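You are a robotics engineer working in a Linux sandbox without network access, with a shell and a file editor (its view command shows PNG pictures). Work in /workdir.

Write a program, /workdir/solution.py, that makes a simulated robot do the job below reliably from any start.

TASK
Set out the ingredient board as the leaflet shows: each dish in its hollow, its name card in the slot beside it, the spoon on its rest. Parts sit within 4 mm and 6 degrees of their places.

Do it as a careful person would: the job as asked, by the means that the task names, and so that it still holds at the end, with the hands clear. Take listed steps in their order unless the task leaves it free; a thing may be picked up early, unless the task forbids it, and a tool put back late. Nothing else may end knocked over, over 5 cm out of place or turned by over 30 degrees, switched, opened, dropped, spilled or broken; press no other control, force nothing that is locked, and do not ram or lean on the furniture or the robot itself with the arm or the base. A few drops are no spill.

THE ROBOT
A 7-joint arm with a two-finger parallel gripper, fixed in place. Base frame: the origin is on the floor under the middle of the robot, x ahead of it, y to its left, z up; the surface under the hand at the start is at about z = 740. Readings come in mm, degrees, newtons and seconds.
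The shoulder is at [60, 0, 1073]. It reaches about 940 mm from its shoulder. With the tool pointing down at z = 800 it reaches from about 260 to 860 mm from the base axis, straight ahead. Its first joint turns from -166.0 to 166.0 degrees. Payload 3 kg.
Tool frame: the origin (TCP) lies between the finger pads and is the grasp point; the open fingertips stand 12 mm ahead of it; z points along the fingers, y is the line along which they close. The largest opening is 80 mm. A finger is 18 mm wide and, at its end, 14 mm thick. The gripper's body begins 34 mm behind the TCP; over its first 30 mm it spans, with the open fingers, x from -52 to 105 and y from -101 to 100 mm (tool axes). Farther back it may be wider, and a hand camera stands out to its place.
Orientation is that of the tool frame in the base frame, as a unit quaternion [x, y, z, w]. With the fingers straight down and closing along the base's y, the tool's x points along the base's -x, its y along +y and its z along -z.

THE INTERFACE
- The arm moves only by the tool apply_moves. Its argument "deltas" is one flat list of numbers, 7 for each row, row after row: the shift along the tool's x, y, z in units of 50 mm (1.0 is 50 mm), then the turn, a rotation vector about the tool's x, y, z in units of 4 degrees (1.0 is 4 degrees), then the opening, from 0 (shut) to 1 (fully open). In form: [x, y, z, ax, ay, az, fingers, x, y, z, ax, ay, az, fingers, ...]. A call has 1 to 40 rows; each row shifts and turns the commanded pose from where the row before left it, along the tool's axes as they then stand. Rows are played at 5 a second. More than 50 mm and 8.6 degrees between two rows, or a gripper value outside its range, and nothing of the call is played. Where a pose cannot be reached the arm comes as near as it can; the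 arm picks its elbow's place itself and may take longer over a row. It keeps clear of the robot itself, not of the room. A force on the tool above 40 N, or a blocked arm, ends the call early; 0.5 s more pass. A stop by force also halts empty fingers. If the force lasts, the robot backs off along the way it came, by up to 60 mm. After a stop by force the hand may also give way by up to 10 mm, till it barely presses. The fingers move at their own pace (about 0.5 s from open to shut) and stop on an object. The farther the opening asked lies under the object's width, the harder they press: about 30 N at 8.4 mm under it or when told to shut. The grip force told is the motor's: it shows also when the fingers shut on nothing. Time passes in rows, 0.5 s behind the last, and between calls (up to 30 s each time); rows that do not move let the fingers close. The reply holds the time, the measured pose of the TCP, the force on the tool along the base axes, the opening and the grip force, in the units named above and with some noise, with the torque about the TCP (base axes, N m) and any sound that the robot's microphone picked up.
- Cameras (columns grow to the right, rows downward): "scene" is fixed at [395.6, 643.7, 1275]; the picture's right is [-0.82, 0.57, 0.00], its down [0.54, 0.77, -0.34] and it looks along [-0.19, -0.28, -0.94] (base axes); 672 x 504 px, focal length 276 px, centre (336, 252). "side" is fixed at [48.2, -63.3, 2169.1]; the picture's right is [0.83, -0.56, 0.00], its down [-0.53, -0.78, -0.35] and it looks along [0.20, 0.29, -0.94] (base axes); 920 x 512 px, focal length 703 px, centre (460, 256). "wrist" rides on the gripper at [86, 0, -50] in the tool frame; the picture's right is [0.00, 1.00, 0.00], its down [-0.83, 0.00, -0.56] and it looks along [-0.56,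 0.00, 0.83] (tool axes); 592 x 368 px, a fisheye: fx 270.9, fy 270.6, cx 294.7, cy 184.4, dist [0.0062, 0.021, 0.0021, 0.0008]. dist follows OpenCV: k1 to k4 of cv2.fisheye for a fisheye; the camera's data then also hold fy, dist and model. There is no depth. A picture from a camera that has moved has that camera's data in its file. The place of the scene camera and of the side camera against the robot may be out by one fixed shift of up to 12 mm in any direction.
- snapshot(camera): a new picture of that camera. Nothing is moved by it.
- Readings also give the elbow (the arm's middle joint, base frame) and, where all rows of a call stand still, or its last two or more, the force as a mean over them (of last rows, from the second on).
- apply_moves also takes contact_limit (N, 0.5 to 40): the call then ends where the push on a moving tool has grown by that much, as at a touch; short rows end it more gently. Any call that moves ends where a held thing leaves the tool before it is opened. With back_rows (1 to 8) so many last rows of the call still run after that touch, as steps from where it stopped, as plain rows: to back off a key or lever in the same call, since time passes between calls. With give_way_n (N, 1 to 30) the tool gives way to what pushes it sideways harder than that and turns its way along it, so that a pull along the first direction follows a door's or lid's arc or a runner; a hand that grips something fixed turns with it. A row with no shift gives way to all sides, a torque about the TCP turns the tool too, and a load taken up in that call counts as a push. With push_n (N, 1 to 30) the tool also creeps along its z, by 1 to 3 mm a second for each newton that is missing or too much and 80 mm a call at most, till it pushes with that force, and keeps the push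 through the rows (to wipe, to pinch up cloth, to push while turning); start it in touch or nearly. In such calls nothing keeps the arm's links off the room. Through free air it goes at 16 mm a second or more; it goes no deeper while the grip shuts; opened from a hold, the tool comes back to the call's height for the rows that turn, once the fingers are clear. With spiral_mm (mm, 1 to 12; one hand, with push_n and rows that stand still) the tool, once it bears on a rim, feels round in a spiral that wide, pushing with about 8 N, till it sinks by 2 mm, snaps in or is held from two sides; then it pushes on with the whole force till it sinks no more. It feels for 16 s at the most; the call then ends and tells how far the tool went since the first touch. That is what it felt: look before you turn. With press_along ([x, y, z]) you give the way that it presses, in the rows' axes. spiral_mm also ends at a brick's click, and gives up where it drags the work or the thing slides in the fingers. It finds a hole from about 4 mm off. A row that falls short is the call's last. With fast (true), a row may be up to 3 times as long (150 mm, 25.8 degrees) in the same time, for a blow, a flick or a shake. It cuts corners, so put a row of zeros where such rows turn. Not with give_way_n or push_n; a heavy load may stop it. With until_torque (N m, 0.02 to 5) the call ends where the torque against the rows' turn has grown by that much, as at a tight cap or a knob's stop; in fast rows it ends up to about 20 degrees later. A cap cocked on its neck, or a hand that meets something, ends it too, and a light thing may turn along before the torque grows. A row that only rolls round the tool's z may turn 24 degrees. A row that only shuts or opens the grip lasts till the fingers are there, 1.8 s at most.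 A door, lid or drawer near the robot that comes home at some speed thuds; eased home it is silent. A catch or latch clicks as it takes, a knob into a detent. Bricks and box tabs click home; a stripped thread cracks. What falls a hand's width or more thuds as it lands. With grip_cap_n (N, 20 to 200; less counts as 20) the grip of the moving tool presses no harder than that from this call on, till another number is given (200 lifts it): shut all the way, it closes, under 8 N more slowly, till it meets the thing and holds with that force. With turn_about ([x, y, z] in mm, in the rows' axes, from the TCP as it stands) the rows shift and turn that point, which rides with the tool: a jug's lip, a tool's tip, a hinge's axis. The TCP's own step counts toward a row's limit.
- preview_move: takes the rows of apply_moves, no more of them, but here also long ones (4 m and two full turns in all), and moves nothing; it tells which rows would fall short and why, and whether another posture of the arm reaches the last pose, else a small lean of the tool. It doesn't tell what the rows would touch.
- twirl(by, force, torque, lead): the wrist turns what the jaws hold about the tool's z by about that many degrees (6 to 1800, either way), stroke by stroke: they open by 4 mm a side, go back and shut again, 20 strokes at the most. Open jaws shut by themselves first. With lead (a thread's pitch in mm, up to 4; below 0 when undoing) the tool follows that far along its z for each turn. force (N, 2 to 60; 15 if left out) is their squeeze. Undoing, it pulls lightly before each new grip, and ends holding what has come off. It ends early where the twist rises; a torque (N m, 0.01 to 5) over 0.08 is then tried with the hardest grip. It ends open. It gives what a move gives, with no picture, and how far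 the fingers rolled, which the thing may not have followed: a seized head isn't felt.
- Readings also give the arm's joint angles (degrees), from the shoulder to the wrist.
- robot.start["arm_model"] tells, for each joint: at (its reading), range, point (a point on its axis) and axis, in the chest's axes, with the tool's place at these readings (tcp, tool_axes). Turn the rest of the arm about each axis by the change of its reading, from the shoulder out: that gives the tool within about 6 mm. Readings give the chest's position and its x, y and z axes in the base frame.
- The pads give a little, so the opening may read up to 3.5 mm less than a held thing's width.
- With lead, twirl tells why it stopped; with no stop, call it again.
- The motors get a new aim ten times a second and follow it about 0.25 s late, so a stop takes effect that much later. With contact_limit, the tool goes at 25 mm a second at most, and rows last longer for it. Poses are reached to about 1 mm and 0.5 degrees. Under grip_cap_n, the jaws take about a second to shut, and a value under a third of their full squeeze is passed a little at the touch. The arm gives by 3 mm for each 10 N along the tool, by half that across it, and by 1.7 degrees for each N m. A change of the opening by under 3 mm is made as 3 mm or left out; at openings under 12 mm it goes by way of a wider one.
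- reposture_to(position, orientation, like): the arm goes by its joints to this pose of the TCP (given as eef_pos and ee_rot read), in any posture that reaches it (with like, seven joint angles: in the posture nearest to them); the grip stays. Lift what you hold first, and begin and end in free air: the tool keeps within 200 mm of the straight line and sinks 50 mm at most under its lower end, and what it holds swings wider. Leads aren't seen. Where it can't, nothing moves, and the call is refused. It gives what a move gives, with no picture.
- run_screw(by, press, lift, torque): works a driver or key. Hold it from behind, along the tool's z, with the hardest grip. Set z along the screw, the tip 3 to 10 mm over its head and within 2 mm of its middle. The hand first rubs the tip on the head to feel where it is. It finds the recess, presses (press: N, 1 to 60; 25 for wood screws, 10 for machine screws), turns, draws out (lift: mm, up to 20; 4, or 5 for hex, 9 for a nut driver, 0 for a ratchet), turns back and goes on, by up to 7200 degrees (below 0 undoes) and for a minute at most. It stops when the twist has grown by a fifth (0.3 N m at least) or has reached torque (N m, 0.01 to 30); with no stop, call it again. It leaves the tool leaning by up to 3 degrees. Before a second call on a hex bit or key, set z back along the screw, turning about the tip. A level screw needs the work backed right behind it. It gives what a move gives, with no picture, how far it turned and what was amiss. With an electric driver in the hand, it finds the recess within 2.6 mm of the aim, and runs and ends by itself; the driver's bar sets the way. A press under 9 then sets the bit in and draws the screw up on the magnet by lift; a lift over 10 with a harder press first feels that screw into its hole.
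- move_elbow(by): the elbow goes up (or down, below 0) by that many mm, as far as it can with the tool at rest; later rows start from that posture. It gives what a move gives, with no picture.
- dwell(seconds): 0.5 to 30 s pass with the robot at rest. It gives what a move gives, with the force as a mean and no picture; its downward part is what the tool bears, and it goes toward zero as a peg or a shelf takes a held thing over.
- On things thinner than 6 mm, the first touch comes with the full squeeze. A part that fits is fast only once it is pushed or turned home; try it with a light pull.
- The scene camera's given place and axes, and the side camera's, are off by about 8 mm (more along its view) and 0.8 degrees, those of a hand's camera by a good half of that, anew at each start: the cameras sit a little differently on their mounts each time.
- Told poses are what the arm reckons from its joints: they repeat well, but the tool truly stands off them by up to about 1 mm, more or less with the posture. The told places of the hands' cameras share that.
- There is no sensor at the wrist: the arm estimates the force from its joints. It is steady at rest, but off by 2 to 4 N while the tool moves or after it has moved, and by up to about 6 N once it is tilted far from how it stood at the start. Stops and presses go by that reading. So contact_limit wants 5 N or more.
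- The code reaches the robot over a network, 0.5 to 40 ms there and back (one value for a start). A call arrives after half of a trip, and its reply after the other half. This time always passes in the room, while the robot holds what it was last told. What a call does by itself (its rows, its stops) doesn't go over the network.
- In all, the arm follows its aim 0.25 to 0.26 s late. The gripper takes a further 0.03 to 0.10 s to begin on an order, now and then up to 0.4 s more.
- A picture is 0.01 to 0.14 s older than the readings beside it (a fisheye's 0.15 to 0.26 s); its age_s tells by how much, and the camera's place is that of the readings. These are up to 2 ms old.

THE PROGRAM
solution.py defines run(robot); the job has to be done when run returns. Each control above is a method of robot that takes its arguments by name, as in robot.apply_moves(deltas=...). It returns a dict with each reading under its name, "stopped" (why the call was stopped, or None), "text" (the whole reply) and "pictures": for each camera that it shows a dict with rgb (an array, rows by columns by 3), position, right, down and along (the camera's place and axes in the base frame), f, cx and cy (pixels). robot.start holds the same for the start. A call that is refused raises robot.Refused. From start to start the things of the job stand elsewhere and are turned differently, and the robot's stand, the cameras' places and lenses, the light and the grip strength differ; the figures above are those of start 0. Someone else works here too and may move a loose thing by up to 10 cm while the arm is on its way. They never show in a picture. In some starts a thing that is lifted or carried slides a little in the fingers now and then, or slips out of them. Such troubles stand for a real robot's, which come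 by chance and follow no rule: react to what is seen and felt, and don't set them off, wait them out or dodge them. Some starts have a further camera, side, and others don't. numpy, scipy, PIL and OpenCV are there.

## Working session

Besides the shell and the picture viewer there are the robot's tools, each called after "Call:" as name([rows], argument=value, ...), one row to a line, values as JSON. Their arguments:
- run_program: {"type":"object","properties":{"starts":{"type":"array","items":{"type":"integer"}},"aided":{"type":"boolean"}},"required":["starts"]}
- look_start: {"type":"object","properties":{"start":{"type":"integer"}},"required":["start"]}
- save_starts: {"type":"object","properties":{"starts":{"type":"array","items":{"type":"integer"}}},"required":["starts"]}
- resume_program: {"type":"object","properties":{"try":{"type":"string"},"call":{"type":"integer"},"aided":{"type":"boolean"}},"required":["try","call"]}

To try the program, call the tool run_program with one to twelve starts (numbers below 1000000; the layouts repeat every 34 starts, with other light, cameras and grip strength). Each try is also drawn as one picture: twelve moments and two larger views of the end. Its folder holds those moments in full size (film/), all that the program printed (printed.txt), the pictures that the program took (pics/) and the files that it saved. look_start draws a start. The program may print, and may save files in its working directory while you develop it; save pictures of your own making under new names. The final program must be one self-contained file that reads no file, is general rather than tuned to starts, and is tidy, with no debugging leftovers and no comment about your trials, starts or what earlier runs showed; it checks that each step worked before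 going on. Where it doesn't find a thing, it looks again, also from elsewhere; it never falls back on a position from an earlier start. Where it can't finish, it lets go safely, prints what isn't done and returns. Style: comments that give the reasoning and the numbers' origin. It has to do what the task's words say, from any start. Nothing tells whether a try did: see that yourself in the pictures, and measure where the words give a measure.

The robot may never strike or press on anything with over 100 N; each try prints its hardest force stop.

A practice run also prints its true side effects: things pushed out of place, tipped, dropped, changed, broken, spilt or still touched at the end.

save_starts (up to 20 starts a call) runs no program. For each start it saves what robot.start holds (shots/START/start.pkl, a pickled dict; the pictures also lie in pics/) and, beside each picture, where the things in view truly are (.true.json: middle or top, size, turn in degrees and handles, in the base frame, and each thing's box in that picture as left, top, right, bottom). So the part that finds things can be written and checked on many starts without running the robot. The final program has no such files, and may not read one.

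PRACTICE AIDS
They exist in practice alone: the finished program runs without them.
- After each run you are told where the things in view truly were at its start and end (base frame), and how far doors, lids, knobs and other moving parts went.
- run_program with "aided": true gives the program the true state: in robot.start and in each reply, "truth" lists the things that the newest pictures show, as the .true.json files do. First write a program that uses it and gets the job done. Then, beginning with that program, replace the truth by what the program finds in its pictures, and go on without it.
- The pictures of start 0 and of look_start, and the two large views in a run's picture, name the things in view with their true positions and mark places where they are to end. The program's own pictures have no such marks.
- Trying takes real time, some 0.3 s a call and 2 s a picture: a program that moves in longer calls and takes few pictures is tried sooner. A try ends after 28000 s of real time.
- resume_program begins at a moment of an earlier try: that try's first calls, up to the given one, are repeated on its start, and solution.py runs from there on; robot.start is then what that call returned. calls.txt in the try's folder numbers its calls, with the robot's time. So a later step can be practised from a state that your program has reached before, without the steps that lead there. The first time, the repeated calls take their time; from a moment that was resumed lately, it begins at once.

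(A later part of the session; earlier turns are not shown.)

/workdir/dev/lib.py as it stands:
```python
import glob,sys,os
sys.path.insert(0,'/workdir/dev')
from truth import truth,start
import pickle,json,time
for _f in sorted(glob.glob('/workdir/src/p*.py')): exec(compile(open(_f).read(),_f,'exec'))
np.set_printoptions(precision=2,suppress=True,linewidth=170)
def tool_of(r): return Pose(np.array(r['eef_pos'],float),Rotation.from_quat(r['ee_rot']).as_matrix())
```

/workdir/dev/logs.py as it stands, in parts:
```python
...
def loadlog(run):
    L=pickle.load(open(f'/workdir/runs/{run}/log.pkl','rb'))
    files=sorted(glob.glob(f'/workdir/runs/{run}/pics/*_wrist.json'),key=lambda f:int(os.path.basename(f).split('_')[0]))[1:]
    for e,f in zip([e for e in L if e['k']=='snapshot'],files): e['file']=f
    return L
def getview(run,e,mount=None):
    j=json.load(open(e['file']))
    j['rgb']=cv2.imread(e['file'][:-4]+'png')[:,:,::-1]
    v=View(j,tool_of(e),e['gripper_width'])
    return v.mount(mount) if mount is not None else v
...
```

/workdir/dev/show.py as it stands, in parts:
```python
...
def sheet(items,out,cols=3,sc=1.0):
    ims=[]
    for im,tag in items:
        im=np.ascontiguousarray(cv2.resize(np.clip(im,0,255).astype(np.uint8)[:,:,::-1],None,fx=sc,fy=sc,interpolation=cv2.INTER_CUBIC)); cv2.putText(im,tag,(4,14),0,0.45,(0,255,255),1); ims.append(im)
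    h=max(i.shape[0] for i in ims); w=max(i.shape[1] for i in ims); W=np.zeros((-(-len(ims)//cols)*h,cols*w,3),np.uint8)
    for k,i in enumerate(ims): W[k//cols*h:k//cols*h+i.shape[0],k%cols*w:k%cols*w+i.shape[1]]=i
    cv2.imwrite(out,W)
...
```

```bash
cd /workdir; cat src/p5_things.py
```

```text
# ---------------------------------------------------------------------------------------------
# The things to be set out. Each has its frame in the middle of its foot, with z up.
# ---------------------------------------------------------------------------------------------

def box_gap(points, low, high):
    """The distance of points from a box; below 0 inside it."""
    beyond = np.maximum(np.asarray(low) - points, points - np.asarray(high))
    return np.linalg.norm(np.maximum(beyond, 0), axis=-1) + np.minimum(beyond.max(-1), 0)


def rolled(pose, angle, pivot):
    """A pose rolled about its own x, through a point this high over its foot."""
    return pose @ Pose(UP * pivot, turn([angle, 0, 0])) @ upright(-UP * pivot)


class Dish:
    """Pinched by its rim, one finger inside: the large ones are wider than the gripper opens."""
    approach, release, drop, headroom = 24.0, 16.0, 0.0, 20.0
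    least_support, seated_support, hidden = 0.35, 0.3, 0.0
    standing, fallen, seated = (4, 4, 1, 0, 0, 0), (6, 6, 8, 15, 15, 0), (3, 3, 0.7, 1.2, 1.2, 0)

    def __init__(self, name):
        self.name, self.label, self.size, self.pose = name, f"{name} dish", SIZES[name], None
        self.height = self.pivot = self.size.height

    def place(self, board):
        return board @ upright([*HOLLOWS[self.name], -HOLLOW_DEPTH])

    def gap(self, points):
        q = self.pose.local(points)
        flat = np.stack([np.hypot(q[..., 0], q[..., 1]), q[..., 2]], -1)
        return box_gap(flat, (-np.inf, -np.inf), (self.size.radius, self.size.height))

    def holds(self):
        """(cost, the tool in the thing's frame). The TCP is 6 mm under the rim: 3 mm deeper the
        inner finger would meet the food."""
        pinch = np.array([self.size.radius - 3.0, 0.0, self.size.height - 6.0])
        return [(0.15 * abs(pitch), Pose(pinch, leaning(pointing_down(side, pitch), level(180), LEANS[self.name])))
                for side in (90, -90) for pitch in (0, 15, -15, 30)]

    def stances(self, pose, picking):
        """(cost, pose) for the poses that are as good as this one."""
        return [(0.0, pose @ upright(np.zeros(3), yaw)) for yaw in range(0, 360, 10)]

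    def guesses(self, pose, spread):
        """The poses from which to fit the outline."""
        return [pose]

    def held(self, view, hold):
        """A slide along the fingers is felt on setting down, and the hollow centres the dish."""
        return hold

    edge = staticmethod(dark_line)

    def image(self, view):
        return view.shade

    def outline(self, camera):
        """Points on the outline as a camera at this place sees it, its direction and its outside."""
        outward = np.array([level(angle) for angle in range(0, 360, 5)])
        return outward * self.size.line_radius + UP * self.size.line_height, np.cross(UP, outward), outward

    def has_its_colour(self, views, pose):
        """Whether a dish at this pose holds its food. Hues vary by 0.05; two foods differ by 0.17 or more."""
        disc = plan_grid(30, 30, 3).reshape(-1, 3)
        disc = disc[np.linalg.norm(disc, axis=1) < 0.45 * self.size.radius] + UP * self.size.height / 2
        samples = np.concatenate([rgb[seen] for rgb, seen in (view.sample(pose.point(disc)) for view in views)])
        return (len(samples) >= 15
                and np.linalg.norm(hues(samples.mean(0)) - views[0].board_hue - FOOD_HUES[self.name]) < 0.11)

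    def candidates(self, views, area, half):
        """Poses where there is food of this colour, in pieces, with a dark ring round it."""
        step, size = 2.5, self.size
        radius = np.linalg.norm(plan_grid(70, 70, step), axis=-1)
        middle, apart = radius < 0.5 * size.radius, np.abs(radius - size.line_radius)
        dark = [np.minimum(cv2.morphologyEx(view.shade, cv2.MORPH_BLACKHAT, np.ones((9, 9))), 0.6) for view in views]
        rim, food = (area.shifted(UP * height) for height in (size.line_height, size.height / 2))
        ring = matched(merged_plan(views, dark, rim, half, step), apart < 2, (apart > 3.5) & (apart < 6.5))
        pieces = matched(merged_plan(views, dark, food, half, step), middle, 0 * middle)
        rgb = np.stack([matched(merged_plan(views, [view.rgb[..., k] for view in views], food, half, step),
                                middle, 0 * middle) for k in range(3)], -1)
        colour = likeness(hues(np.maximum(rgb, 0)) - views[0].board_hue, *[FOOD_HUES[self.name]] * 2, 0.13)
        return best_places([colour * (np.maximum(ring, 0) + 0.3 * np.minimum(pieces, 0.12))], [0], area, step, 3)


class Card:
    """Held by its faces. The hand may pitch in the card's plane to reach far."""
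    approach, release, drop, headroom = 18.0, 7.8, 5.0, 45.0
    loose = 4.3                  # an opening that frees the card but lets it lean by only 1.5 degrees
    pitches = (0, 10, -10, 20, -20, 30, 40, 48)
    least_support, seated_support, hidden, height, pivot = 0.35, 0.42, 13.0, CARD[2], 10.0
    standing, fallen, seated = (3, 4, 0, 0, 0, 3), (6, 6, 8, 15, 15, 15), (1.5, 1.5, 1, 4, 1, 1)

    def __init__(self, name):
        self.name, self.label, self.pose = name, f"{name} card", None

    def place(self, board):
        return slot_frame(board, self.name).shifted(-UP * SLOT_DEPTH)

    def outward(self, board):
        """The direction across its slot that leads away from its dish."""
        return board.R[:, 1] * np.sign(SLOTS[self.name][1] - HOLLOWS[self.name][1])

    def gap(self, points):
        return box_gap(self.pose.local(points), (-CARD[0] / 2, -CARD[1] / 2, 0), (CARD[0] / 2, CARD[1] / 2, CARD[2]))

    def holds(self):
        """With the TCP 5 mm under the top the whole pads bear. A hold higher up or off the middle
        leaves more room beside the dish and the leaflet."""
        return [(0.15 * abs(pitch) + 1.0 * (5 - depth) + 0.5 * abs(x),
                 Pose(np.array([x, 0.0, CARD[2] - depth]), pointing_down(0, pitch)))
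                for depth in (5, 2, -1) for x in (0, 13, -13) for pitch in self.pitches]

    def stances(self, pose, picking):
        """A slot leaves a card 8 degrees of play. Let go at over 3.5, it would not stand upright."""
        rolls = (0, 2.5, -2.5, 5, -5) if picking else (0, 1.5, -1.5)
        return [((3.0 if picking else 6.0) * abs(roll), rolled(pose @ upright(np.zeros(3), yaw), roll, SLOT_DEPTH - 3 if picking else 2))
                for yaw in (0, 180) for roll in rolls]

    def guesses(self, pose, spread):
        """A leaning card shows other edges than an upright one, so a fit is begun from each."""
        return [rolled(pose, roll, SLOT_DEPTH / 2) for roll in ((0, -7, 7) if spread[3] else (0,))]

    edge = staticmethod(colour_edge)

    def image(self, view):
        if self.name in CARD_HUES:
            return likeness(view.hue, *CARD_HUES[self.name])
        # The black card: its top is grey and its faces are dark, both against lit wood.
        around = cv2.blur(cv2.dilate(cv2.blur(view.shade, (7, 7)), np.ones((25, 25))), (25, 25))
        grey = np.clip(-view.hue.sum(-1), -0.3, 0.5)
        black = np.clip((np.minimum(around - view.shade, 1.2) + 0.9 * grey - 0.55) / 0.4, 0, 1)
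        return black * likeness(view.hue, (-0.28, -0.2), (-0.05, 0.1), 0.28)

    def outline(self, camera):
        """The card's edges that lie between a face turned to the camera and one turned away."""
        half, axes = np.array(CARD) / 2 + [0, CARD_BLUR, 0], np.eye(3)
        camera, rows = camera - UP * half[2], []
        for k, (i, j) in enumerate(((1, 2), (0, 2), (0, 1))):
            for a, b in ((1, 1), (1, -1), (-1, 1), (-1, -1)):
                if (a * camera[i] > half[i]) != (b * camera[j] > half[j]):
                    outward = a * axes[i] + b * axes[j]
                    # The short edges count thrice: seen edge-on, they alone fix where the card ends.
                    for t in np.linspace(-0.9, 0.9, 12) if k != 1 else (-0.2, 0.0, 0.2):
                        rows.append(((outward + t * axes[k] + UP) * half, axes[k], outward))
        return np.array(rows).transpose(1, 0, 2)

    def candidates(self, views, area, half):
        """Upright poses, square to the table, with the card's colour above and below its name."""
        step = 2.0
        x, y = np.abs(plan_grid(40, 40, step)[..., :2]).transpose(2, 0, 1)
        images = [self.image(view) for view in views]
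        plan = sum(merged_plan(views, images, area.shifted(UP * z), half, step) for z in (CARD[2] - 3, self.hidden + 1))
        score = matched(plan, (x < 22) & (y < 3), (x > 27) & (x < 36) & (y < 6))
        return best_places([score], [0], area, step, 4)

    def end_shift(self, view, pose):
        """How far along its x the held card's near end lies from that of this pose, or None.

        The camera sees the card edge-on. Going down its near edge, the first change of colour is
        its corner. From nearly overhead that edge is too narrow, and the top's end serves.
        """
        camera = pose.local(view.pose.p)
        near, away = np.sign(camera[0]), abs(camera[0]) - CARD[0] / 2
        shifts = np.arange(-7, 16, 0.1)
        if away * CARD[2] / (camera[2] - CARD[2]) > 8:
            line = [[near * CARD[0] / 2, 0, -s * camera[2] / (away - min(s, away / 2))] for s in shifts]
        else:
            line = [[near * (CARD[0] / 2 + s), 0, CARD[2] - 0.5] for s in shifts]
        points = np.array(line)[:, None] + [[0, y, 0] for y in (-0.6, -0.2, 0.2, 0.6)]
        # On square roots the grain is the same for all colours: under 0.6, and a corner over 1.
        profile = view.sample(pose.point(points), np.sqrt(view.rgb))[0].mean(1)
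        change = 10 * np.linalg.norm(ndimage.gaussian_filter1d(profile, 4, axis=0, order=1), axis=1)
        corners = shifts[(change > 0.7) & (change == ndimage.maximum_filter1d(change, 5)) & (shifts > -5)]
        return near * corners[0] if len(corners) else None


class Spoon:
    """Held across its handle, between the two forks that it lies in."""
    approach, release, drop, headroom = 26.0, 16.0, 0.0, 25.0
    least_support, seated_support, hidden, height, pivot = 0.38, 0.4, -np.inf, SPOON_THICK, 0.0
    standing, fallen, seated = (3, 3, 1, 0, 0, 4), (4, 4, 6, 0, 5, 5), (3, 2, 1, 0, 1.5, 2)

    def __init__(self):
        self.name, self.label, self.pose = "spoon", "spoon", None

    def place(self, board):
        return board @ upright([*REST, REST_RISE])

    def gap(self, points):
        half = SPOON_BOWL[2]
        return box_gap(self.pose.local(points), (-SPOON_HALF, -half, -10), (SPOON_HALF, half, SPOON_THICK + 2))

    def holds(self):
        """The fingers' lowest corners reach 4.5 mm under the handle, and stay 2.5 over the tray."""
        return [(0.15 * abs(pitch), Pose(np.array([-3.0, 0.0, fingertip_drop(pitch) - 4.5]), pointing_down(side, pitch)))
                for side in (0, 180) for pitch in (0, 10, -10, 20, -20, 30)]

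    def stances(self, pose, picking):
        return [(0.0, pose)]

    def guesses(self, pose, spread):
        return [pose, pose @ upright(np.zeros(3), 180)]

    def held(self, view, hold):
        """The hold as a view of the held spoon shows it."""
        seen = fit_outline(self, [view], view.tool @ hold.inverse(), (3, 0, 3, 0, 3, 0), view.tool, self.hidden)
        return seen.pose.inverse() @ view.tool if seen.support > 0.55 else hold

    edge = staticmethod(colour_edge)

    def image(self, view):
        return likeness(view.hue, *SPOON_HUES)

    def outline(self, camera):
        middle, length, width = SPOON_BOWL
        rows = [([x, side * SPOON_HANDLE / 2, SPOON_THICK / 2], level(0), level(90 * side))
                for x in np.linspace(-60, 24, 18) for side in (-1, 1)]
        rows += [([-SPOON_HALF, y, SPOON_THICK / 2], level(90), level(180)) for y in (-1.5, 0, 1.5)]
        for angle in range(-150, 151, 10):
            outward = level(angle) / [length, width, 1]
            rows.append((level(angle) * [length, width, 0] + [middle, 0, SPOON_THICK], np.cross(UP, outward), outward))
        return np.array(rows, float).transpose(1, 0, 2)

    def candidates(self, views, area, half):
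        step, yaws = 2.0, np.arange(0, 360, 6)
        plan = merged_plan(views, [self.image(view) for view in views], area.shifted(UP * 11), half, step)
        scores = []
        for yaw in yaws:
            x, y = (plan_grid(72, 72, step) @ turn(UP * yaw))[..., :2].transpose(2, 0, 1)
            beyond = np.minimum(np.maximum(np.abs(x) - SPOON_HALF, np.abs(y) - SPOON_HANDLE / 2),
                                (np.hypot((x - SPOON_BOWL[0]) / SPOON_BOWL[1], y / SPOON_BOWL[2]) - 1) * SPOON_BOWL[2])
            scores.append(matched(plan, beyond < 0, (beyond > 3) & (beyond < 9)))
        return best_places(scores, yaws, area.shifted(UP * SPOON_RISE), step, 3)


def fingertip_drop(pitch):
    return FINGER_TIP * np.cos(np.radians(pitch)) + 9.0 * abs(np.sin(np.radians(pitch)))


# ---------------------------------------------------------------------------------------------
# Choosing how to hold a thing
# ---------------------------------------------------------------------------------------------

def box_points(low, high, spacing):
    axes = [np.linspace(a, b, int(np.ceil((b - a) / spacing)) + 1) for a, b in zip(low, high)]
    return np.stack(np.meshgrid(*axes), -1).reshape(-1, 3)


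# The hand's underside and upper rim and the hand camera's housing, in the tool's axes. All that
# stands on the table is widest at its foot or open to above, so a hand that is clear at the end of
# a straight descent is clear all the way.
HAND = np.concatenate([box_points((-52, -101, -34), (32, 101, -34), 10),
                       box_points((-52, -101, -126), (32, 101, -126), 45),
                       box_points((60, -25, -75), (105, 25, -30), 13)])


def finger_points(opening):
    return np.array([[x, side * (opening / 2 + y), z] for side in (-1, 1) for x in (-9, 0, 9)
                     for y, z in ((0, 12), (7, 12), (14, 12), (14, 3), (14, -2), (14.3, -6), (18.3, -10.6), (21.2, -15), (27, -24))])


class Planner:
    """Weighs tool poses by the arm's reach and by the room that the hand has."""

    def __init__(self, things):
        self.things, self.leaflet = things, None

    def leaflet_gap(self, tool):
        if self.leaflet is None:
            return np.inf
        points = tool.point(np.concatenate([HAND, finger_points(16.0)]))
        return box_gap(self.leaflet.local(points), (0, 0, -100), (*LEAFLET, 0)).min()

    def clearance(self, tool, thing, opening):
        hand = tool.point(HAND)
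        points = np.concatenate([hand, tool.point(finger_points(opening))])
        gaps = [self.leaflet_gap(tool), hand[:, 2].min() - (BOARD_Z + 16)]  # the spoon rest is that high
        gaps += [other.gap(points).min() for other in self.things if other is not thing
                 and other.pose is not None and np.linalg.norm(other.pose.p - tool.p) < 230]
        return min(gaps)

    def cost(self, tool, thing, opening):
        reach, roll = spare_reach(tool), spare_roll(tool)
        if reach < 1.5 or roll < 8:
            return np.inf
        gap = self.clearance(tool, thing, opening)
        cramped = ARM_FOLDED + 60 - (ARM_STRETCH - reach)
        return (max(0.0, 20 - reach) ** 2 / 15 + max(0.0, cramped) ** 2 / 150 + max(0.0, 50 - roll) ** 2 / 150
                + max(0.0, 14 - gap) ** 2 / 10 + 8 * max(0.0, 3 - gap))

    def stance(self, thing, pose, hold, picking, heading):
        """Of the poses as good as this one, the best for a hold, and its cost. Turning the hand
        far from its present heading counts a little."""
        options = []
        for cost, stance in thing.stances(pose if picking else pose.shifted(UP * thing.drop), picking):
            tool = stance @ hold
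            cost += self.cost(tool, thing, thing.approach if picking else thing.release)
            options.append((stance, cost + 0.01 * abs(attitude(tool)[0] - heading)))
        return min(options, key=lambda option: option[1])

    def press(self, card, top, heading):
        """The tool's pose for pressing the shut fingertips on a card's top edge, given as a frame."""
        options = []
        for x, yaw, pitch in product((0, 14, -14), (0, 180), card.pitches):
            tool = top @ Pose(np.array([x, 0.0, fingertip_drop(pitch)]), pointing_down(yaw, pitch))
            options.append((0.15 * abs(pitch) + 0.2 * abs(x) + self.cost(tool, card, 0.0)
                            + 0.01 * abs(attitude(tool)[0] - heading), tool))
        return min(options, key=lambda option: option[0])[1]

    def grip(self, thing, place, heading):
        """The tool's pose for taking a thing in such a way that it can also be set in its place."""
        options = []
        for cost, hold in thing.holds():
            stance, picking = self.stance(thing, thing.pose, hold, True, heading)
            _, placing = self.stance(thing, place, hold, False, attitude(stance @ hold)[0])
            options.append((cost + picking + placing, stance @ hold, hold))
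        cost, tool, hold = min(options, key=lambda option: option[0])
        if not np.isfinite(cost):
            raise Trouble("it is out of reach")
        return tool, hold
```

```bash
cd /workdir; cat src/p6_job.py
```

```text
# ---------------------------------------------------------------------------------------------
# The job
# ---------------------------------------------------------------------------------------------

# Stands for the hand, as (x, y, z, yaw, pitch) in the table's frame: the board's, with y away from
# the robot. Near and far, turned and pitched, the first ones show up each error of the mount.
OVER_BOARD = (0, 0, 1000, 0, 34)
ROUND_BOARD = ((0, 0, 950, 0, 0), (-100, 60, 885, 0, 15), (0, 0, 980, 70, 20), (0, 0, 980, -70, 20),
               (100, 60, 885, 0, 15))
FACING_LEAFLET = (0, 100, 990, 0, -15)
OPEN_AIR = (0, 0, 1000, 0, 10)   # the hand may stray by 200 mm from here while the arm changes posture
OVER_TRAYS = ((370, 60, 985, 0, 34), (340, -110, 960, 0, 12), (-340, -110, 960, 0, 12), (-370, 60, 985, 0, 34))
ROUND_SPOT = ((0, 30, 960, 0, 25), (-90, -40, 930, -35, 10), (90, -40, 930, 35, 10))
STAND_CHANGES = ((0, 30, 0, 0, -15), (0, 0, 0, 0, 0), (40, 0, -20, 25, -8), (-40, 0, -20, -25, -8),
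                 (0, -50, 20, 0, -5))   # one for each attempt at a thing

CARD_ASIDE = 14.0                # a carried card waits this far beside its slot, so as not to hide it
# Where to try a card that meets the slot's edge, along and across it: it has 1.1 and 0.7 mm of play.
SLOT_TRIES = ((0, 0), (0, 0), (1.4, 0), (-1.4, 0), (0, 0.9), (0, -0.9), (1.4, 0.9), (-1.4, -0.9),
              (1.4, -0.9), (-1.4, 0.9), (2.8, 0), (-2.8, 0))


class Job:
    def __init__(self, robot):
        self.arm = Arm(robot)
        self.first_views = [View(picture, self.arm.tool if camera == "wrist" else None)
                            for camera, picture in robot.start["pictures"].items()]
        self.dishes, self.cards = [Dish(name) for name in NAMES], [Card(name) for name in NAMES]
        self.spoon = Spoon()
        self.things = self.dishes + self.cards + [self.spoon]
        self.planner = Planner(self.things)
        self.board, self.done = None, []
        self.taken_at, self.board_lost = None, False
        self.not_there = []          # (thing, spot) for each close look that did not bear out a distant one

    def work(self):
        self.find_board()
        self.planner.leaflet = find_leaflet(self.look_from(*FACING_LEAFLET), self.table)
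        self.survey(self.things, [self.look_from(*stand) for stand in OVER_TRAYS])

        # Low before tall and far before near, so that less is in the hand's way.
        def low_and_far(thing):
            return thing.height, -np.linalg.norm(thing.place(self.board).p - SHOULDER)

        order = sorted(self.dishes, key=low_and_far) + sorted(self.cards, key=low_and_far) + [self.spoon]
        for _ in range(2):
            for thing in order:
                if thing not in self.done:
                    self.set_out(thing)
            self.review()
            if len(self.done) == len(self.things):
                break

    # ---- Moving and looking

    @property
    def table(self):
        away = self.board.R[:, 1] @ level(bearing(self.board.p)) > 0
        return self.board @ upright(np.zeros(3), 0 if away else 180)

    def travel(self, goal, step=45.0, within=5.0):
        """Up to the goal's height, or to that of the empty hand's travel, and then across."""
        self.arm.rise(min(goal.p[2], TRAVEL_Z))
        self.arm.go(goal, step, within)

    def look_at(self, tool):
        """A view from this pose, drawn back as far as the reach and the leaflet ask."""
        tool = within_reach(tool)
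        while self.planner.leaflet_gap(tool) < 15:
            tool = tool.shifted(-5 * self.table.R[:, 1])
        self.travel(tool, within=40.0)   # a view carries its true pose, so falling short does no harm
        return self.arm.look()

    def stand(self, x, y, z, yaw, pitch):
        table = self.table
        return Pose(at_height(table.point([x, y, 0]), z), pointing_down(table.yaw + 90 + yaw, pitch))

    def look_from(self, *stand):
        return self.look_at(self.stand(*stand))

    def untwist(self):
        if self.arm.twisted:
            self.travel(self.stand(*OPEN_AIR), within=40.0)
            self.arm.untwist()

    def look_aslant(self, card, tool):
        """A view from 60 mm beside a card, on the robot's side if the arm folds that far. Edge-on,
        the card's ends hardly show."""
        side = level(card.yaw + 90)
        inward = -60 * side * np.sign(side @ level(bearing(card.p)))
        cramped = ARM_STRETCH - spare_reach(tool.shifted(inward)) < ARM_FOLDED
        return self.look_at(tool.shifted(-inward if cramped else inward))

    # ---- Finding the board

    def find_board(self):
        """Find the board by its empty slots. The first time, calibrate the hand camera on them."""
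        empty = [card.name for card in self.cards if card not in self.done]
        known, self.board_lost = self.board, False
        self.arm.opening = FULL_OPENING
        self.board = known or rough_board(self.first_views)
        for _ in range(3):
            views = [self.look_from(*OVER_BOARD)]
            self.board = match_slots(views[0], self.board)
            views += [self.look_from(*stand) for stand in ROUND_BOARD]
            board, mount, agreeing = fit_board(views, self.board, known and self.arm.mount, empty)
            if agreeing >= max(2 * len(empty), 3):
                break
            self.board = known or rough_board(views)
        else:
            raise Trouble("the board's slots were not found")
        if known is None:
            rgb, seen = views[0].plan(board, 200, 150, 4)
            self.arm.mount, self.arm.board_hue = mount, np.median(hues(rgb[seen]), 0)
        for thing in self.done:
            thing.pose = thing.place(board)
        self.board = board

    def board_is_there(self, view):
        """Whether a view shows an empty slot, or a thing that was set out, where it should be."""
        near = sorted(self.done, key=lambda thing: np.linalg.norm(thing.pose.p - view.tool.p))[:4]
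        return (any(slot_ends(view, slot_frame(self.board, card.name), 3.0) is not None
                    for card in self.cards if card not in self.done)
                or any(self.sits_well(thing, self.sight(thing, [view], thing.pose, thing.standing)) for thing in near))

    # ---- Finding the things

    def sight(self, thing, views, guess, spread, least_support=None):
        """The thing as these views show it near a guess, or None if they do not."""
        seen = max((fit_outline(thing, views, pose, spread, pose.shifted(UP * thing.pivot), thing.hidden)
                    for pose in thing.guesses(guess, spread)), key=lambda seen: seen.support)
        return seen if seen.support >= (least_support or thing.least_support) and seen.share > 0.15 else None

    def survey(self, wanted, views, middle=None, fallen=False):
        """Give poses to those of the wanted things that the views show: round a middle, or anywhere."""
        table = self.table
        area = upright(at_height(table.p if middle is None else middle, TRAY_Z), table.yaw)
        found = []
        for thing in wanted:
            thing.pose = None
            # Food can pass for a card, and any dark card for the black one, so these choose later.
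            rank = isinstance(thing, Card) * (1 if thing.name in CARD_HUES else 2)
            for guess in thing.candidates(views, area, (600, 260) if middle is None else (200, 200)):
                seen = self.examine(thing, views, guess, fallen)
                if seen:
                    found.append((rank, -seen.support * seen.share ** 0.5, len(found), thing, seen.pose))
        for *_, thing, pose in sorted(found):
            centre = pose.point(UP * thing.height / 2)
            if thing.pose is None and all(other.pose is None or other.gap(centre) > 6 for other in self.things):
                thing.pose = pose

    def examine(self, thing, views, guess, fallen):
        """The thing near a guess, as the distant views that show it best have it, or None."""
        if sum(other is thing and np.linalg.norm(spot - guess.p) < 15 for other, spot in self.not_there) > 1:
            return None
        if (np.abs(self.board.local(guess.p)[:2]) < BOARD_HALF).all():
            guess = guess.shifted(UP * (BOARD_Z - TRAY_Z))
        views = [view for view in views if in_full_view(thing, view, guess)] or views
        views = [view for view in views if np.linalg.norm((view.pose.p - guess.p)[:2]) < 330] or views
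        seen = self.sight(thing, views, guess, thing.standing, FAINT)
        # A pose that is free to tilt always fits a little better, so it has to be much better.
        askew = fallen and self.sight(thing, views, guess, thing.fallen)
        if askew and (seen is None or askew.support > 1.3 * seen.support):
            seen = askew
        # The dishes' rims are all alike; the other outlines are those of a colour.
        return seen if seen and (not isinstance(thing, Dish) or thing.has_its_colour(views, seen.pose)) else None

    def search(self, thing, last_seen, change):
        """Look for a thing from three sides round where it was, and then all over the table. The
        change is added to each stand, so that no two searches see the same."""
        if last_seen is not None:
            spot = [*self.table.local(last_seen)[:2], 0, 0, 0]
            views = [self.look_from(*np.add(stand, spot) + change) for stand in ROUND_SPOT]
            self.survey([thing], views, last_seen, fallen=True)
        if thing.pose is None:
            stands = (*OVER_TRAYS[:2], ROUND_BOARD[0], OVER_BOARD, *OVER_TRAYS[2:])
            self.survey([thing], [self.look_from(*np.add(stand, change)) for stand in stands], fallen=True)
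        if thing.pose is None:
            raise Trouble("it is nowhere to be seen")

    def see_again(self, thing, views):
        """Refine a thing's pose on close views, of which the last has to show it."""
        before, seen = thing.pose, self.sight(thing, views[-1:], thing.pose, thing.standing)
        if seen is None:
            thing.pose = None
            self.not_there.append((thing, before.p))
            raise Trouble("it is not where it was")
        thing.pose = (self.sight(thing, views, seen.pose, thing.standing) or seen).pose
        if abs(wrap(thing.pose.yaw - before.yaw)) > 90:
            raise Trouble("it lies the other way round")

    # ---- One thing from its tray to its place

    def set_out(self, thing):
        last_seen = None
        for change in STAND_CHANGES:
            try:
                self.untwist()
                if self.board_lost:
                    self.find_board()
                if thing.pose is None:
                    self.search(thing, last_seen, change)
                last_seen = thing.pose.p
                hold = self.take(thing)
                last_seen = None
                self.put(thing, hold)
                last_seen = thing.pose.p
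                self.inspect(thing)
                self.done.append(thing)
                return
            except Trouble as trouble:
                print(f"{thing.label}: {trouble}")
                if last_seen is None:
                    last_seen = self.arm.tool.p
                self.let_go(thing)

    def take(self, thing):
        """Grip a thing and lift it. Returns the tool's pose in the thing's frame."""
        arm = self.arm
        grip, hold = self.planner.grip(thing, thing.place(self.board), attitude(arm.aim)[0])
        stance = thing.pose.inverse() @ grip
        arm.opening = thing.approach
        hover = Pose(at_height(grip.p, TRAVEL_Z), grip.R)
        views = [self.look_aslant(thing.pose, hover) if isinstance(thing, Card) else self.look_at(hover)]
        self.see_again(thing, views)

        # The last look is from as close as is safe, since someone may move the thing meanwhile.
        axis = thing.pose.R[:, 2]
        near = (thing.pose @ stance).shifted(axis * 30)
        arm.go(Pose(at_height(near.p, max(near.p[2], RIMS_Z + 30)), near.R))
        if near.p[2] < arm.aim.p[2] - 2:
            arm.go(near)
        views.append(arm.look())
        self.see_again(thing, views)
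        grip = centred(thing.pose @ stance, views[-1])
        arm.go(grip.shifted(axis * 25), 10.0)
        if arm.feel(grip):
            short = (arm.tool.p - grip.p) @ axis + 1.0
            if short > 7:
                raise Trouble("a finger met something on the way down")
            arm.go(grip.shifted(axis * short))
            hold = hold.shifted(UP * short)
        arm.set_opening(0)
        if not 1.0 < arm.width < 10.0:
            thing.pose = None
            raise Trouble(f"the fingers shut to {arm.width} mm, which is not its thickness")
        self.taken_at = arm.aim
        arm.rise(RIMS_Z + thing.headroom + hold.p[2], 15.0)
        return hold

    def carry(self, thing, goal, hold, aside=0.0):
        """Bring a held thing over a goal for the tool, just clear of the rims, and look."""
        height = RIMS_Z + thing.headroom + hold.p[2]
        self.arm.rise(height, 15.0)
        self.arm.go(within_reach(Pose(at_height(goal.p + aside, height), goal.R), 1.0), 30.0)
        view = self.arm.look()
        if not self.arm.holding:
            raise Trouble("it slipped out of the fingers")
        return view

    def put(self, thing, hold):
        """Set the held thing in its place, let go and rise."""
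        arm, place = self.arm, thing.place(self.board)
        stance, _ = self.planner.stance(thing, place, hold, False, attitude(arm.aim)[0])
        aside = thing.outward(self.board) * CARD_ASIDE if isinstance(thing, Card) else 0.0
        view = self.carry(thing, stance @ hold, hold, aside)
        # What is held hides part of the board, so a second look is taken from nearer its middle.
        if not self.board_is_there(view):
            inward = 40 * level(angle_of(self.board.p - place.p))
            self.board_lost = not self.board_is_there(self.carry(thing, stance @ hold, hold, inward))
            if self.board_lost:
                raise Trouble("the board is not where it was")
            view = self.carry(thing, stance @ hold, hold, aside)
        if isinstance(thing, Card):
            self.insert(thing, stance, hold, view)
        else:
            hold = thing.held(view, hold)
            arm.go((stance @ hold).shifted(UP * (LONGEST_SLIDE + HOLLOW_DEPTH)), 20.0)
            arm.feel((stance @ hold).shifted(-UP * 4), 3.0)
        if not arm.holding:
            raise Trouble("it slipped out of the fingers")
        if isinstance(thing, Card):
            arm.set_opening(thing.loose)     # opening pads flick a card, so it first settles between them
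        arm.set_opening(thing.release)
        thing.pose = place
        arm.rise(TRAVEL_Z)

    def insert(self, card, stance, hold, view):
        """Lower the held card half way into its slot; let go there, it drops in upright."""
        arm, slot = self.arm, slot_frame(self.board, card.name)
        outward = card.outward(self.board)
        for count, (along, across) in enumerate(SLOT_TRIES):
            if count:
                view = self.carry(card, stance @ hold, hold, outward * CARD_ASIDE)
            shift = card.end_shift(view, view.tool @ hold.inverse())
            # The grip is good to 2 mm. More means a slide, and so may a miss at the first try.
            if shift is None or abs(shift) > 2.2 or count == 1:
                self.grip_afresh(card, (stance @ hold).shifted(UP * (SLOT_DEPTH - card.drop) + outward * 5.5))
                view = self.carry(card, stance @ hold, hold, outward * CARD_ASIDE)
                shift = card.end_shift(view, view.tool @ hold.inverse()) or 0.0
            hold = hold.shifted(np.array([-shift, 0.0, 0.0]))
            aim = (slot_as_seen(view, slot) or slot).point([along, across, 0.0])
            goal = centred(stance @ hold, view).shifted(aim - slot.p)
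            arm.go(goal.shifted(UP * 40), 20.0)
            arm.go(goal.shifted(UP * 11), 15.0)
            if not arm.feel(goal, 1.5) or arm.tool.p[2] < goal.p[2] + 2:
                return
        raise Trouble("it does not go into its slot")

    def grip_afresh(self, card, standing):
        """Stand the held card on the board between loose fingers, and grip it as was planned."""
        arm = self.arm
        arm.go(standing.shifted(UP * (LONGEST_SLIDE + 3)), 20.0)
        if not arm.feel(standing.shifted(-UP * 5), 2.0):
            raise Trouble("it did not come to stand on the board")
        arm.set_opening(card.release)
        arm.go(standing, 4.0)
        arm.set_opening(0)

    def let_go(self, thing):
        """After a trouble: put a thing that is still held back where it was, and rise."""
        arm = self.arm
        if arm.opening == 0:
            arm.look()
            if arm.holding and thing.pose is not None:
                self.travel(Pose(at_height(self.taken_at.p, TRAVEL_Z), self.taken_at.R), 30.0)
                arm.go(self.taken_at.shifted(UP * (LONGEST_SLIDE + 15)), 20.0)
                arm.feel(self.taken_at.shifted(-UP * 4), 3.0)
            else:
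                thing.pose = None
            arm.set_opening(thing.release)
        arm.rise(TRAVEL_Z)

    def withdraw(self):
        """Set down whatever is still held, just where the hand is, and lift the hand clear."""
        arm = self.arm
        arm.aim = arm.tool
        if arm.holding:
            arm.feel(Pose(at_height(arm.aim.p, TABLE_Z + FINGER_TIP), arm.aim.R))
            arm.set_opening(Dish.release)
        arm.rise(TRAVEL_Z)

    # ---- Checking

    def sits_well(self, thing, seen):
        """Within 3.3 mm and 4.2 degrees: what the task allows, less what the measure may be out.
        Height is the least sure measure, and whatever rides on an edge is 8 mm or more too high. A
        card that is low enough is in its slot, which holds it to 1.3 mm."""
        if seen is None:
            return False
        off = thing.place(self.board).inverse() @ seen.pose
        middle = UP * thing.height / 2
        miss = off.point(middle) - middle
        askew = 0.0 if isinstance(thing, Dish) else abs(wrap(off.yaw))
        leeway = 4.5 if isinstance(thing, Card) else 3.3
        return np.linalg.norm(miss[:2]) < leeway and abs(miss[2]) < 5.0 and max(off.tilt, askew) < 4.2

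    def inspect(self, thing):
        """Make sure, from over its place, that a thing sits well. A leaning card is set upright."""
        place = thing.place(self.board)
        for drags_left in range(6, -1, -1):
            self.arm.opening = 40.0
            over = self.arm.aim
            views = [self.look_at(over)]
            if isinstance(thing, Card):
                views.append(self.look_aslant(place, over))
            seen = self.sight(thing, views, place, thing.seated, thing.seated_support)
            thing.pose = seen and seen.pose
            if self.sits_well(thing, seen):
                return
            if not (isinstance(thing, Card) and seen and drags_left):
                break
            self.straighten(thing)
        self.board_lost = not any(map(self.board_is_there, views))
        raise Trouble("it does not sit well in its place")

    def straighten(self, card):
        """Drag a leaning card upright by its top edge: beside its dish there is no room to grip it.

        The foot of a leaning card lies at the slot's other wall, so the top is dragged to that wall.
        """
        arm, place = self.arm, card.place(self.board)
        lean = card.pose.R[:, 2] @ place.R[:, 1]
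        back = -np.sign(lean) * place.R[:, 1]
        off = SLOT_PLAY + (CARD[2] - SLOT_DEPTH) * np.clip(abs(lean), 0.08, 0.14)
        # One finger's tip bears on the card, and the other keeps away from the dish.
        top = place.shifted(UP * CARD[2] - off * back + 4 * card.outward(self.board))
        press = self.planner.press(card, top, attitude(arm.aim)[0])
        arm.opening = 0.0
        self.travel(within_reach(Pose(at_height(press.p, TRAVEL_Z), press.R), 1.0))
        arm.go(press.shifted(UP * (SLOT_DEPTH + 5)), 20.0)
        arm.feel(press.shifted(-UP * 6), 1.5)
        if abs(arm.tool.p[2] - press.p[2]) > 4:
            raise Trouble("it does not stand on the floor of its slot")
        arm.go(arm.tool.shifted(-UP * 1.0), 1.0)  # the arm's give makes this a push of 3 N
        arm.go(arm.aim.shifted(back * (off + SLOT_PLAY + 0.2)), 1.5)
        arm.rise(TRAVEL_Z)

    def review(self):
        """Look over the whole board once more, and closer at whatever seems amiss."""
        self.arm.opening = FULL_OPENING
        views = [self.look_from(x, y, 930, yaw, 15) for x, y, yaw in
                 ((-120, 90, 0), (-120, -70, -40), (120, -70, 40), (120, 90, 0))]
        for thing in list(self.done):
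            place = thing.place(self.board)
            near = sorted(views, key=lambda view: np.linalg.norm(view.pose.p - place.p))[:3]
            if not self.sits_well(thing, self.sight(thing, near, place, thing.seated, thing.seated_support)):
                try:
                    self.untwist()
                    grip, _ = self.planner.grip(thing, place, attitude(self.arm.aim)[0])
                    self.travel(within_reach(Pose(at_height(grip.p, TRAVEL_Z), grip.R), 1.0))
                    self.inspect(thing)
                except Trouble as trouble:
                    print(f"{thing.label}: {trouble}")
                    self.done.remove(thing)
                    self.let_go(thing)


def run(robot):
    job = Job(robot)
    try:
        job.work()
    except (Trouble, robot.Refused) as trouble:
        print(f"Stopped: {trouble}")
        with suppress(Trouble, robot.Refused):
            job.withdraw()
    left = [thing.label for thing in job.things if thing not in job.done]
    print("Not in place: " + ", ".join(left) if left else "The board is set out.")
```

```bash
cd /workdir; cat dev/spy.py dev/logs.py dev/show.py; cat dev/e23.py; ls runs/023_start59 runs/023_start59/film; ls runs/023_start59/pics | head -100 | tr '\n' ' '
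```

```text
import pickle, json
def tname(t): return {'Dish':t.name+' portion dish','Card':t.name+' name card','Spoon':'pointing spoon'}[type(t).__name__]
class Spy:
    def __init__(s,robot):
        s.r=robot; s.start=robot.start; s.n=0; s.T={t['name']:t for t in robot.start.get('truth',[])}; s.stack=[]; s.thing=None; s.log=[]; s.Refused=robot.Refused; s.last=robot.start; s.notes=[]; s.job=None; s.inhand=None
    @property
    def tag(s): return '/'.join(s.stack)+(' '+s.thing.label if s.thing else '')
    def __getattr__(s,k):
        f=getattr(s.r,k)
        def g(**kw):
            r=f(**kw); s.n+=1
            if k=='reposture_to': print('  repost',s.n,s.last['joint angles'],r['joint angles'])
            if 'eef_pos' in r: s.last=r
            tool=Pose(np.array(s.last['eef_pos']),Rotation.from_quat(s.last['ee_rot']).as_matrix())
            cur=tname(s.thing) if s.thing else None
            held=cur if s.job and s.job.arm.opening==0 and 'straighten' not in s.tag else None
            for t in r.get('truth',[]):
                o=s.T.get(t['name']); s.T[t['name']]=t
                if t['name']==held:
                    h=tool.local(t['centre'])
                    if s.inhand is not None and np.abs(h-s.inhand).max()>2.9: print('  ~~ slide',s.n,s.tag,(h-s.inhand).round().tolist(),'tilt',t['tilt'],'w',s.last['gripper_width'])
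                    s.inhand=h
                elif o and (np.abs(np.subtract(o['centre'],t['centre'])).max()>(2.5 if t['name']!=cur else 6.5) or abs(o['tilt']-t['tilt'])>(1 if t['name']!=cur and (t['centre'][2]>767 or 'card' not in t['name']) else 8)):
                    if s.tag and not ('straighten' in s.tag and t['name']==cur): print('  !!',s.n,s.tag,'|',t['name'],o['centre'],o['yaw'],'->',t['centre'],t['yaw'],'tilt',t['tilt'])
            if not held: s.inhand=None
            if r.get('stopped') and 'as much as was asked' not in str(r['stopped']): print('  stop',s.n,s.tag,r['stopped'][:110])
            s.log.append(dict(n=s.n,k=k,tag=s.tag,held=held,T={a:dict(b) for a,b in s.T.items()},seen=[t['name'] for t in r.get('truth',[])],**{a:s.last[a] for a in ('eef_pos','ee_rot','gripper_width','force','clock','stopped','text')}))
            return r
        return g
def traced(spy,name):
    f=getattr(Job,name)
    def g(self,*a,**kw):
        spy.job=self; spy.stack.append(name); was=spy.thing
        if name in('set_out','inspect'): spy.thing=a[0]
        if name in('grip_afresh','search') or name=='straighten' and len(spy.stack)>2 or name=='find_board' and spy.n or name=='inspect' and 'review' in spy.stack: print('  >>',spy.n,spy.tag)
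        try:
            r=f(self,*a,**kw)
            if name=='find_board': spy.log[-1].update(mount=self.arm.mount,board=(self.board.p,self.board.R))
            if name=='survey':
                for t in a[0]:
                    q=spy.T.get(tname(t))
                    if t.pose is None: print('  survey missed',t.label)
                    elif q and np.linalg.norm(t.pose.point(UP*t.height/2)-q['centre'])>5: print('  survey off',t.label,(t.pose.point(UP*t.height/2)-q['centre']).round(1),round(t.pose.tilt),q['tilt'])
            return r
        finally:
            spy.stack.pop(); spy.thing=was
            if spy.log: spy.log[-1].setdefault('poses',{}).update({t.label:(t.pose.p,t.pose.R) for t in self.things if t.pose is not None})
            if name=='set_out': pickle.dump(spy.log,open('log.pkl','wb'))
    setattr(Job,name,g)
plain_run=run
def run(robot):
    spy=Spy(robot)
    for n in ('find_board','survey','search','set_out','take','carry','put','insert','grip_afresh','let_go','inspect','straighten','review'): traced(spy,n)
    try: plain_run(spy)
    finally:
        pickle.dump(spy.log,open('log.pkl','wb')); print('calls',spy.n,'clock',spy.last['clock'])
from lib import *
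def loadlog(run):
    L=pickle.load(open(f'/workdir/runs/{run}/log.pkl','rb'))
    files=sorted(glob.glob(f'/workdir/runs/{run}/pics/*_wrist.json'),key=lambda f:int(os.path.basename(f).split('_')[0]))[1:]
    for e,f in zip([e for e in L if e['k']=='snapshot'],files): e['file']=f
    return L
def getview(run,e,mount=None):
    j=json.load(open(e['file']))
    j['rgb']=cv2.imread(e['file'][:-4]+'png')[:,:,::-1]
    v=View(j,tool_of(e),e['gripper_width'])
    return v.mount(mount) if mount is not None else v
def mount_of(L): return [e['mount'] for e in L if 'mount' in e][-1]
def board_of(L): return Pose(*[e['board'] for e in L if 'board' in e][-1])
RUNS=['012_start0','013_start11','013_start4','013_start29','013_start28']
def tp(t): return upright([*t['centre'][:2],t['foot_top_z'][0]],t['yaw'])
def tname(t): return {'Dish':t.name+' portion dish','Card':t.name+' name card','Spoon':'pointing spoon'}[type(t).__name__]
class Run:
    def __init__(s,run):
        s.name=run; s.L=loadlog(run); s.m=mount_of(s.L); s.B=board_of(s.L); s.snaps=[e for e in s.L if 'file' in e]
        s.B=[Pose(*e['board']) for e in s.L if 'board' in e][0]
        if os.path.exists(f'/workdir/v/cal_{run}.pkl'): p,Rm,s.m=pickle.load(open(f'/workdir/v/cal_{run}.pkl','rb')); s.B=Pose(p,Rm)
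        s.table=s.B if s.B.R[:,1]@level(bearing(s.B.p))>0 else s.B@upright(np.zeros(3),180)
        v=getview(run,s.snaps[0],s.m); rgb,seen=v.plan(s.B,200,150,4); s.hue=np.median(hues(rgb[seen]),0)
    def view(s,e):
        v=getview(s.name,e,s.m); v.board_hue=np.float32(s.hue); return v
THINGS=[Dish(n) for n in NAMES]+[Card(n) for n in NAMES]+[Spoon()]
def draw(v,t,pose,col=(0,255,0),im=None):
    im=v.rgb.copy() if im is None else im
    for p in v.project(pose.point(t.outline(pose.local(v.pose.p))[0])):
        x,y=np.round(p).astype(int)
        if 0<=x<im.shape[1] and 0<=y<im.shape[0]: im[y,x]=col
    return im
def true_board(T):
    b=T['ingredient board']; return upright([*b['centre'][:2],758.2],b['yaw'])
def err(t,T,B):
    q=T[tname(t)]; e=t.place(B).local(q['centre'])-UP*t.height/2
    return e,(0 if isinstance(t,Dish) else wrap(2*(q['yaw']-B.yaw))/2),q['tilt']
def runs(prefix): return sorted(os.path.basename(p) for p in glob.glob(f'/workdir/runs/{prefix}*') if os.path.exists(p+'/log.pkl'))
from logs import *
def sheet(items,out,cols=3,sc=1.0):
    ims=[]
    for im,tag in items:
        im=np.ascontiguousarray(cv2.resize(np.clip(im,0,255).astype(np.uint8)[:,:,::-1],None,fx=sc,fy=sc,interpolation=cv2.INTER_CUBIC)); cv2.putText(im,tag,(4,14),0,0.45,(0,255,255),1); ims.append(im)
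    h=max(i.shape[0] for i in ims); w=max(i.shape[1] for i in ims); W=np.zeros((-(-len(ims)//cols)*h,cols*w,3),np.uint8)
    for k,i in enumerate(ims): W[k//cols*h:k//cols*h+i.shape[0],k%cols*w:k%cols*w+i.shape[1]]=i
    cv2.imwrite(out,W)
if __name__=='__main__':
    import re
    items=[]
    for a in sys.argv[1:]:
        run,pat=a.split(':')
        for e in loadlog(run):
            if e['k']=='snapshot' and re.search(pat,e['tag']): items.append((getview(run,e).rgb[::-1,::-1],f"{run} {e['n']} {e['tag']}"))
    sheet(items,'/workdir/v/s.png'); print(len(items))
from logs import *
# end errors against the board pose that the seated cards and the told board give
A=[]
for run in [r for a in sys.argv[1:] for r in runs(a)]:
    L=loadlog(run); B=[Pose(*e['board']) for e in L if 'board' in e][0]
    E=[e for e in L if e['tag']=='review']
    if not E: continue
    T=E[0]['T']; b=T['ingredient board']
    def f(x):
        P=B.nudged([x[0],x[1],0,0,0,x[2]]); r=[*((P.p-b['centre'])[:2]/0.35),wrap(P.yaw-b['yaw'])/0.3]
        for t in THINGS[7:14]:
            e,y,tl=err(t,T,P)
            if tl<3: r+=[e[0]/0.8,e[1]/0.5]
        return r
    x=least_squares(f,np.zeros(3)).x; P=B.nudged([x[0],x[1],0,0,0,x[2]])
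    D=np.array([err(t,T,P)[0][:2] for t in THINGS]); A.append(D); n=np.linalg.norm(D,axis=1)
    print(run,'board',x.round(1),'spoon',D[-1].round(1),'worst',THINGS[n.argmax()].label,D[n.argmax()].round(1),'tilts',[T[tname(t)]['tilt'] for t in THINGS if T[tname(t)]['tilt']>1])
A=np.array(A); print(A.mean(0)[[0,1,2,3,4,5,6,14]].T,A.std(0)[[0,1,2,3,4,5,6,14]].T)
runs/023_start59:
calls.txt
film
film.png
log.pkl
pics
printed.txt
solution.py

runs/023_start59/film:
00_0s.png
01_39s.png
02_82s.png
03_120s.png
04_171s.png
05_240s.png
06_370s.png
07_511s.png
08_664s.png
09_777s.png
10_911s.png
11_1025s.png
000_scene.json 000_scene.png 000_side.json 000_side.png 000_wrist.json 000_wrist.png 003_wrist.json 003_wrist.png 007_wrist.json 007_wrist.png 010_wrist.json 010_wrist.png 014_wrist.json 014_wrist.png 018_wrist.json 018_wrist.png 021_wrist.json 021_wrist.png 025_wrist.json 025_wrist.png 029_wrist.json 029_wrist.png 032_wrist.json 032_wrist.png 036_wrist.json 036_wrist.png 039_wrist.json 039_wrist.png 043_wrist.json 043_wrist.png 047_wrist.json 047_wrist.png 057_wrist.json 057_wrist.png 065_wrist.json 065_wrist.png 069_wrist.json 069_wrist.png 073_wrist.json 073_wrist.png 083_wrist.json 083_wrist.png 091_wrist.json 091_wrist.png 095_wrist.json 095_wrist.png 099_wrist.json 099_wrist.png 108_wrist.json 108_wrist.png 116_wrist.json 116_wrist.png 120_wrist.json 120_wrist.png 124_wrist.json 124_wrist.png 129_wrist.json 129_wrist.png 132_wrist.json 132_wrist.png 135_wrist.json 135_wrist.png 139_wrist.json 139_wrist.png 143_wrist.json 143_wrist.png 151_wrist.json 151_wrist.png 159_wrist.json 159_wrist.png 163_wrist.json 163_wrist.png 167_wrist.json 167_wrist.png 175_wrist.json 175_wrist.png 183_wrist.json 183_wrist.png 186_wrist.json 186_wrist.png 191_wrist.json 191_wrist.png 198_wrist.json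 198_wrist.png 204_wrist.json 204_wrist.png 207_wrist.json 207_wrist.png 210_wrist.json 210_wrist.png 214_wrist.json 214_wrist.png 217_wrist.json 217_wrist.png 220_wrist.json 220_wrist.png 223_wrist.json 223_wrist.png 227_wrist.json 227_wrist.png 
```

View /workdir/runs/023_start59/film.png

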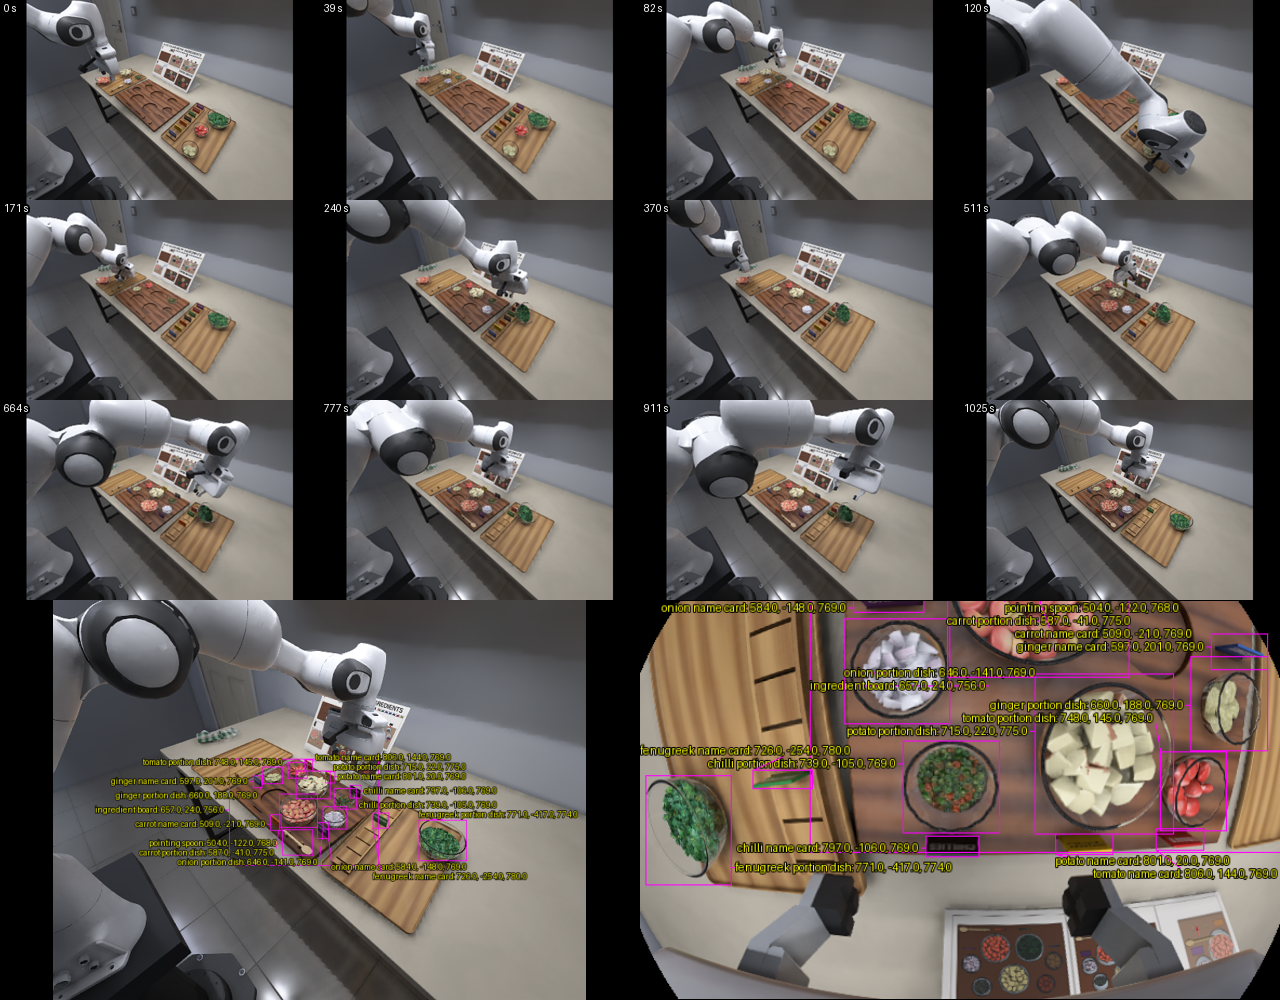

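```bash
cd /workdir/dev; cat e13.py; python e13.py 023_start59 155 175 "fenugreek portion dish"; python - <<'E'
from show import *
run='023_start59'
items=[(getview(run,e).rgb[::-1,::-1],f"{e['n']} {e['tag']}") for e in loadlog(run) if e['k']=='snapshot' and 155<e['n']<200]
sheet(items,'/workdir/v/s.png'); print(len(items))
E
```

```text
from logs import *
run,a,b,name=sys.argv[1],int(sys.argv[2]),int(sys.argv[3]),sys.argv[4]
L=loadlog(run); B=[Pose(*e['board']) for e in L if 'board' in e][0]; t=[t for t in THINGS if t.label==name][0]
for e in L[a-1:b]:
    x,y,tl=err(t,e['T'],B); o=t.place(B).inverse()@tool_of(e)
    print(e['n'],e['k'][:5],e['tag'][-28:-5],x.round(1),'t',tl,'tcp',o.p.round(1),'w',e['gripper_width'],e['force'],bool(e['stopped']))
12Traceback (most recent call last):
  File "/workdir/dev/e13.py", line 3, in <module>
    L=loadlog(run); B=[Pose(*e['board']) for e in L if 'board' in e][0]; t=[t for t in THINGS if t.label==name][0]
                                                                           ~~~~~~~~~~~~~~~~~~~~~~~~~~~~~~~~~~~~^^^
IndexError: list index out of range
```

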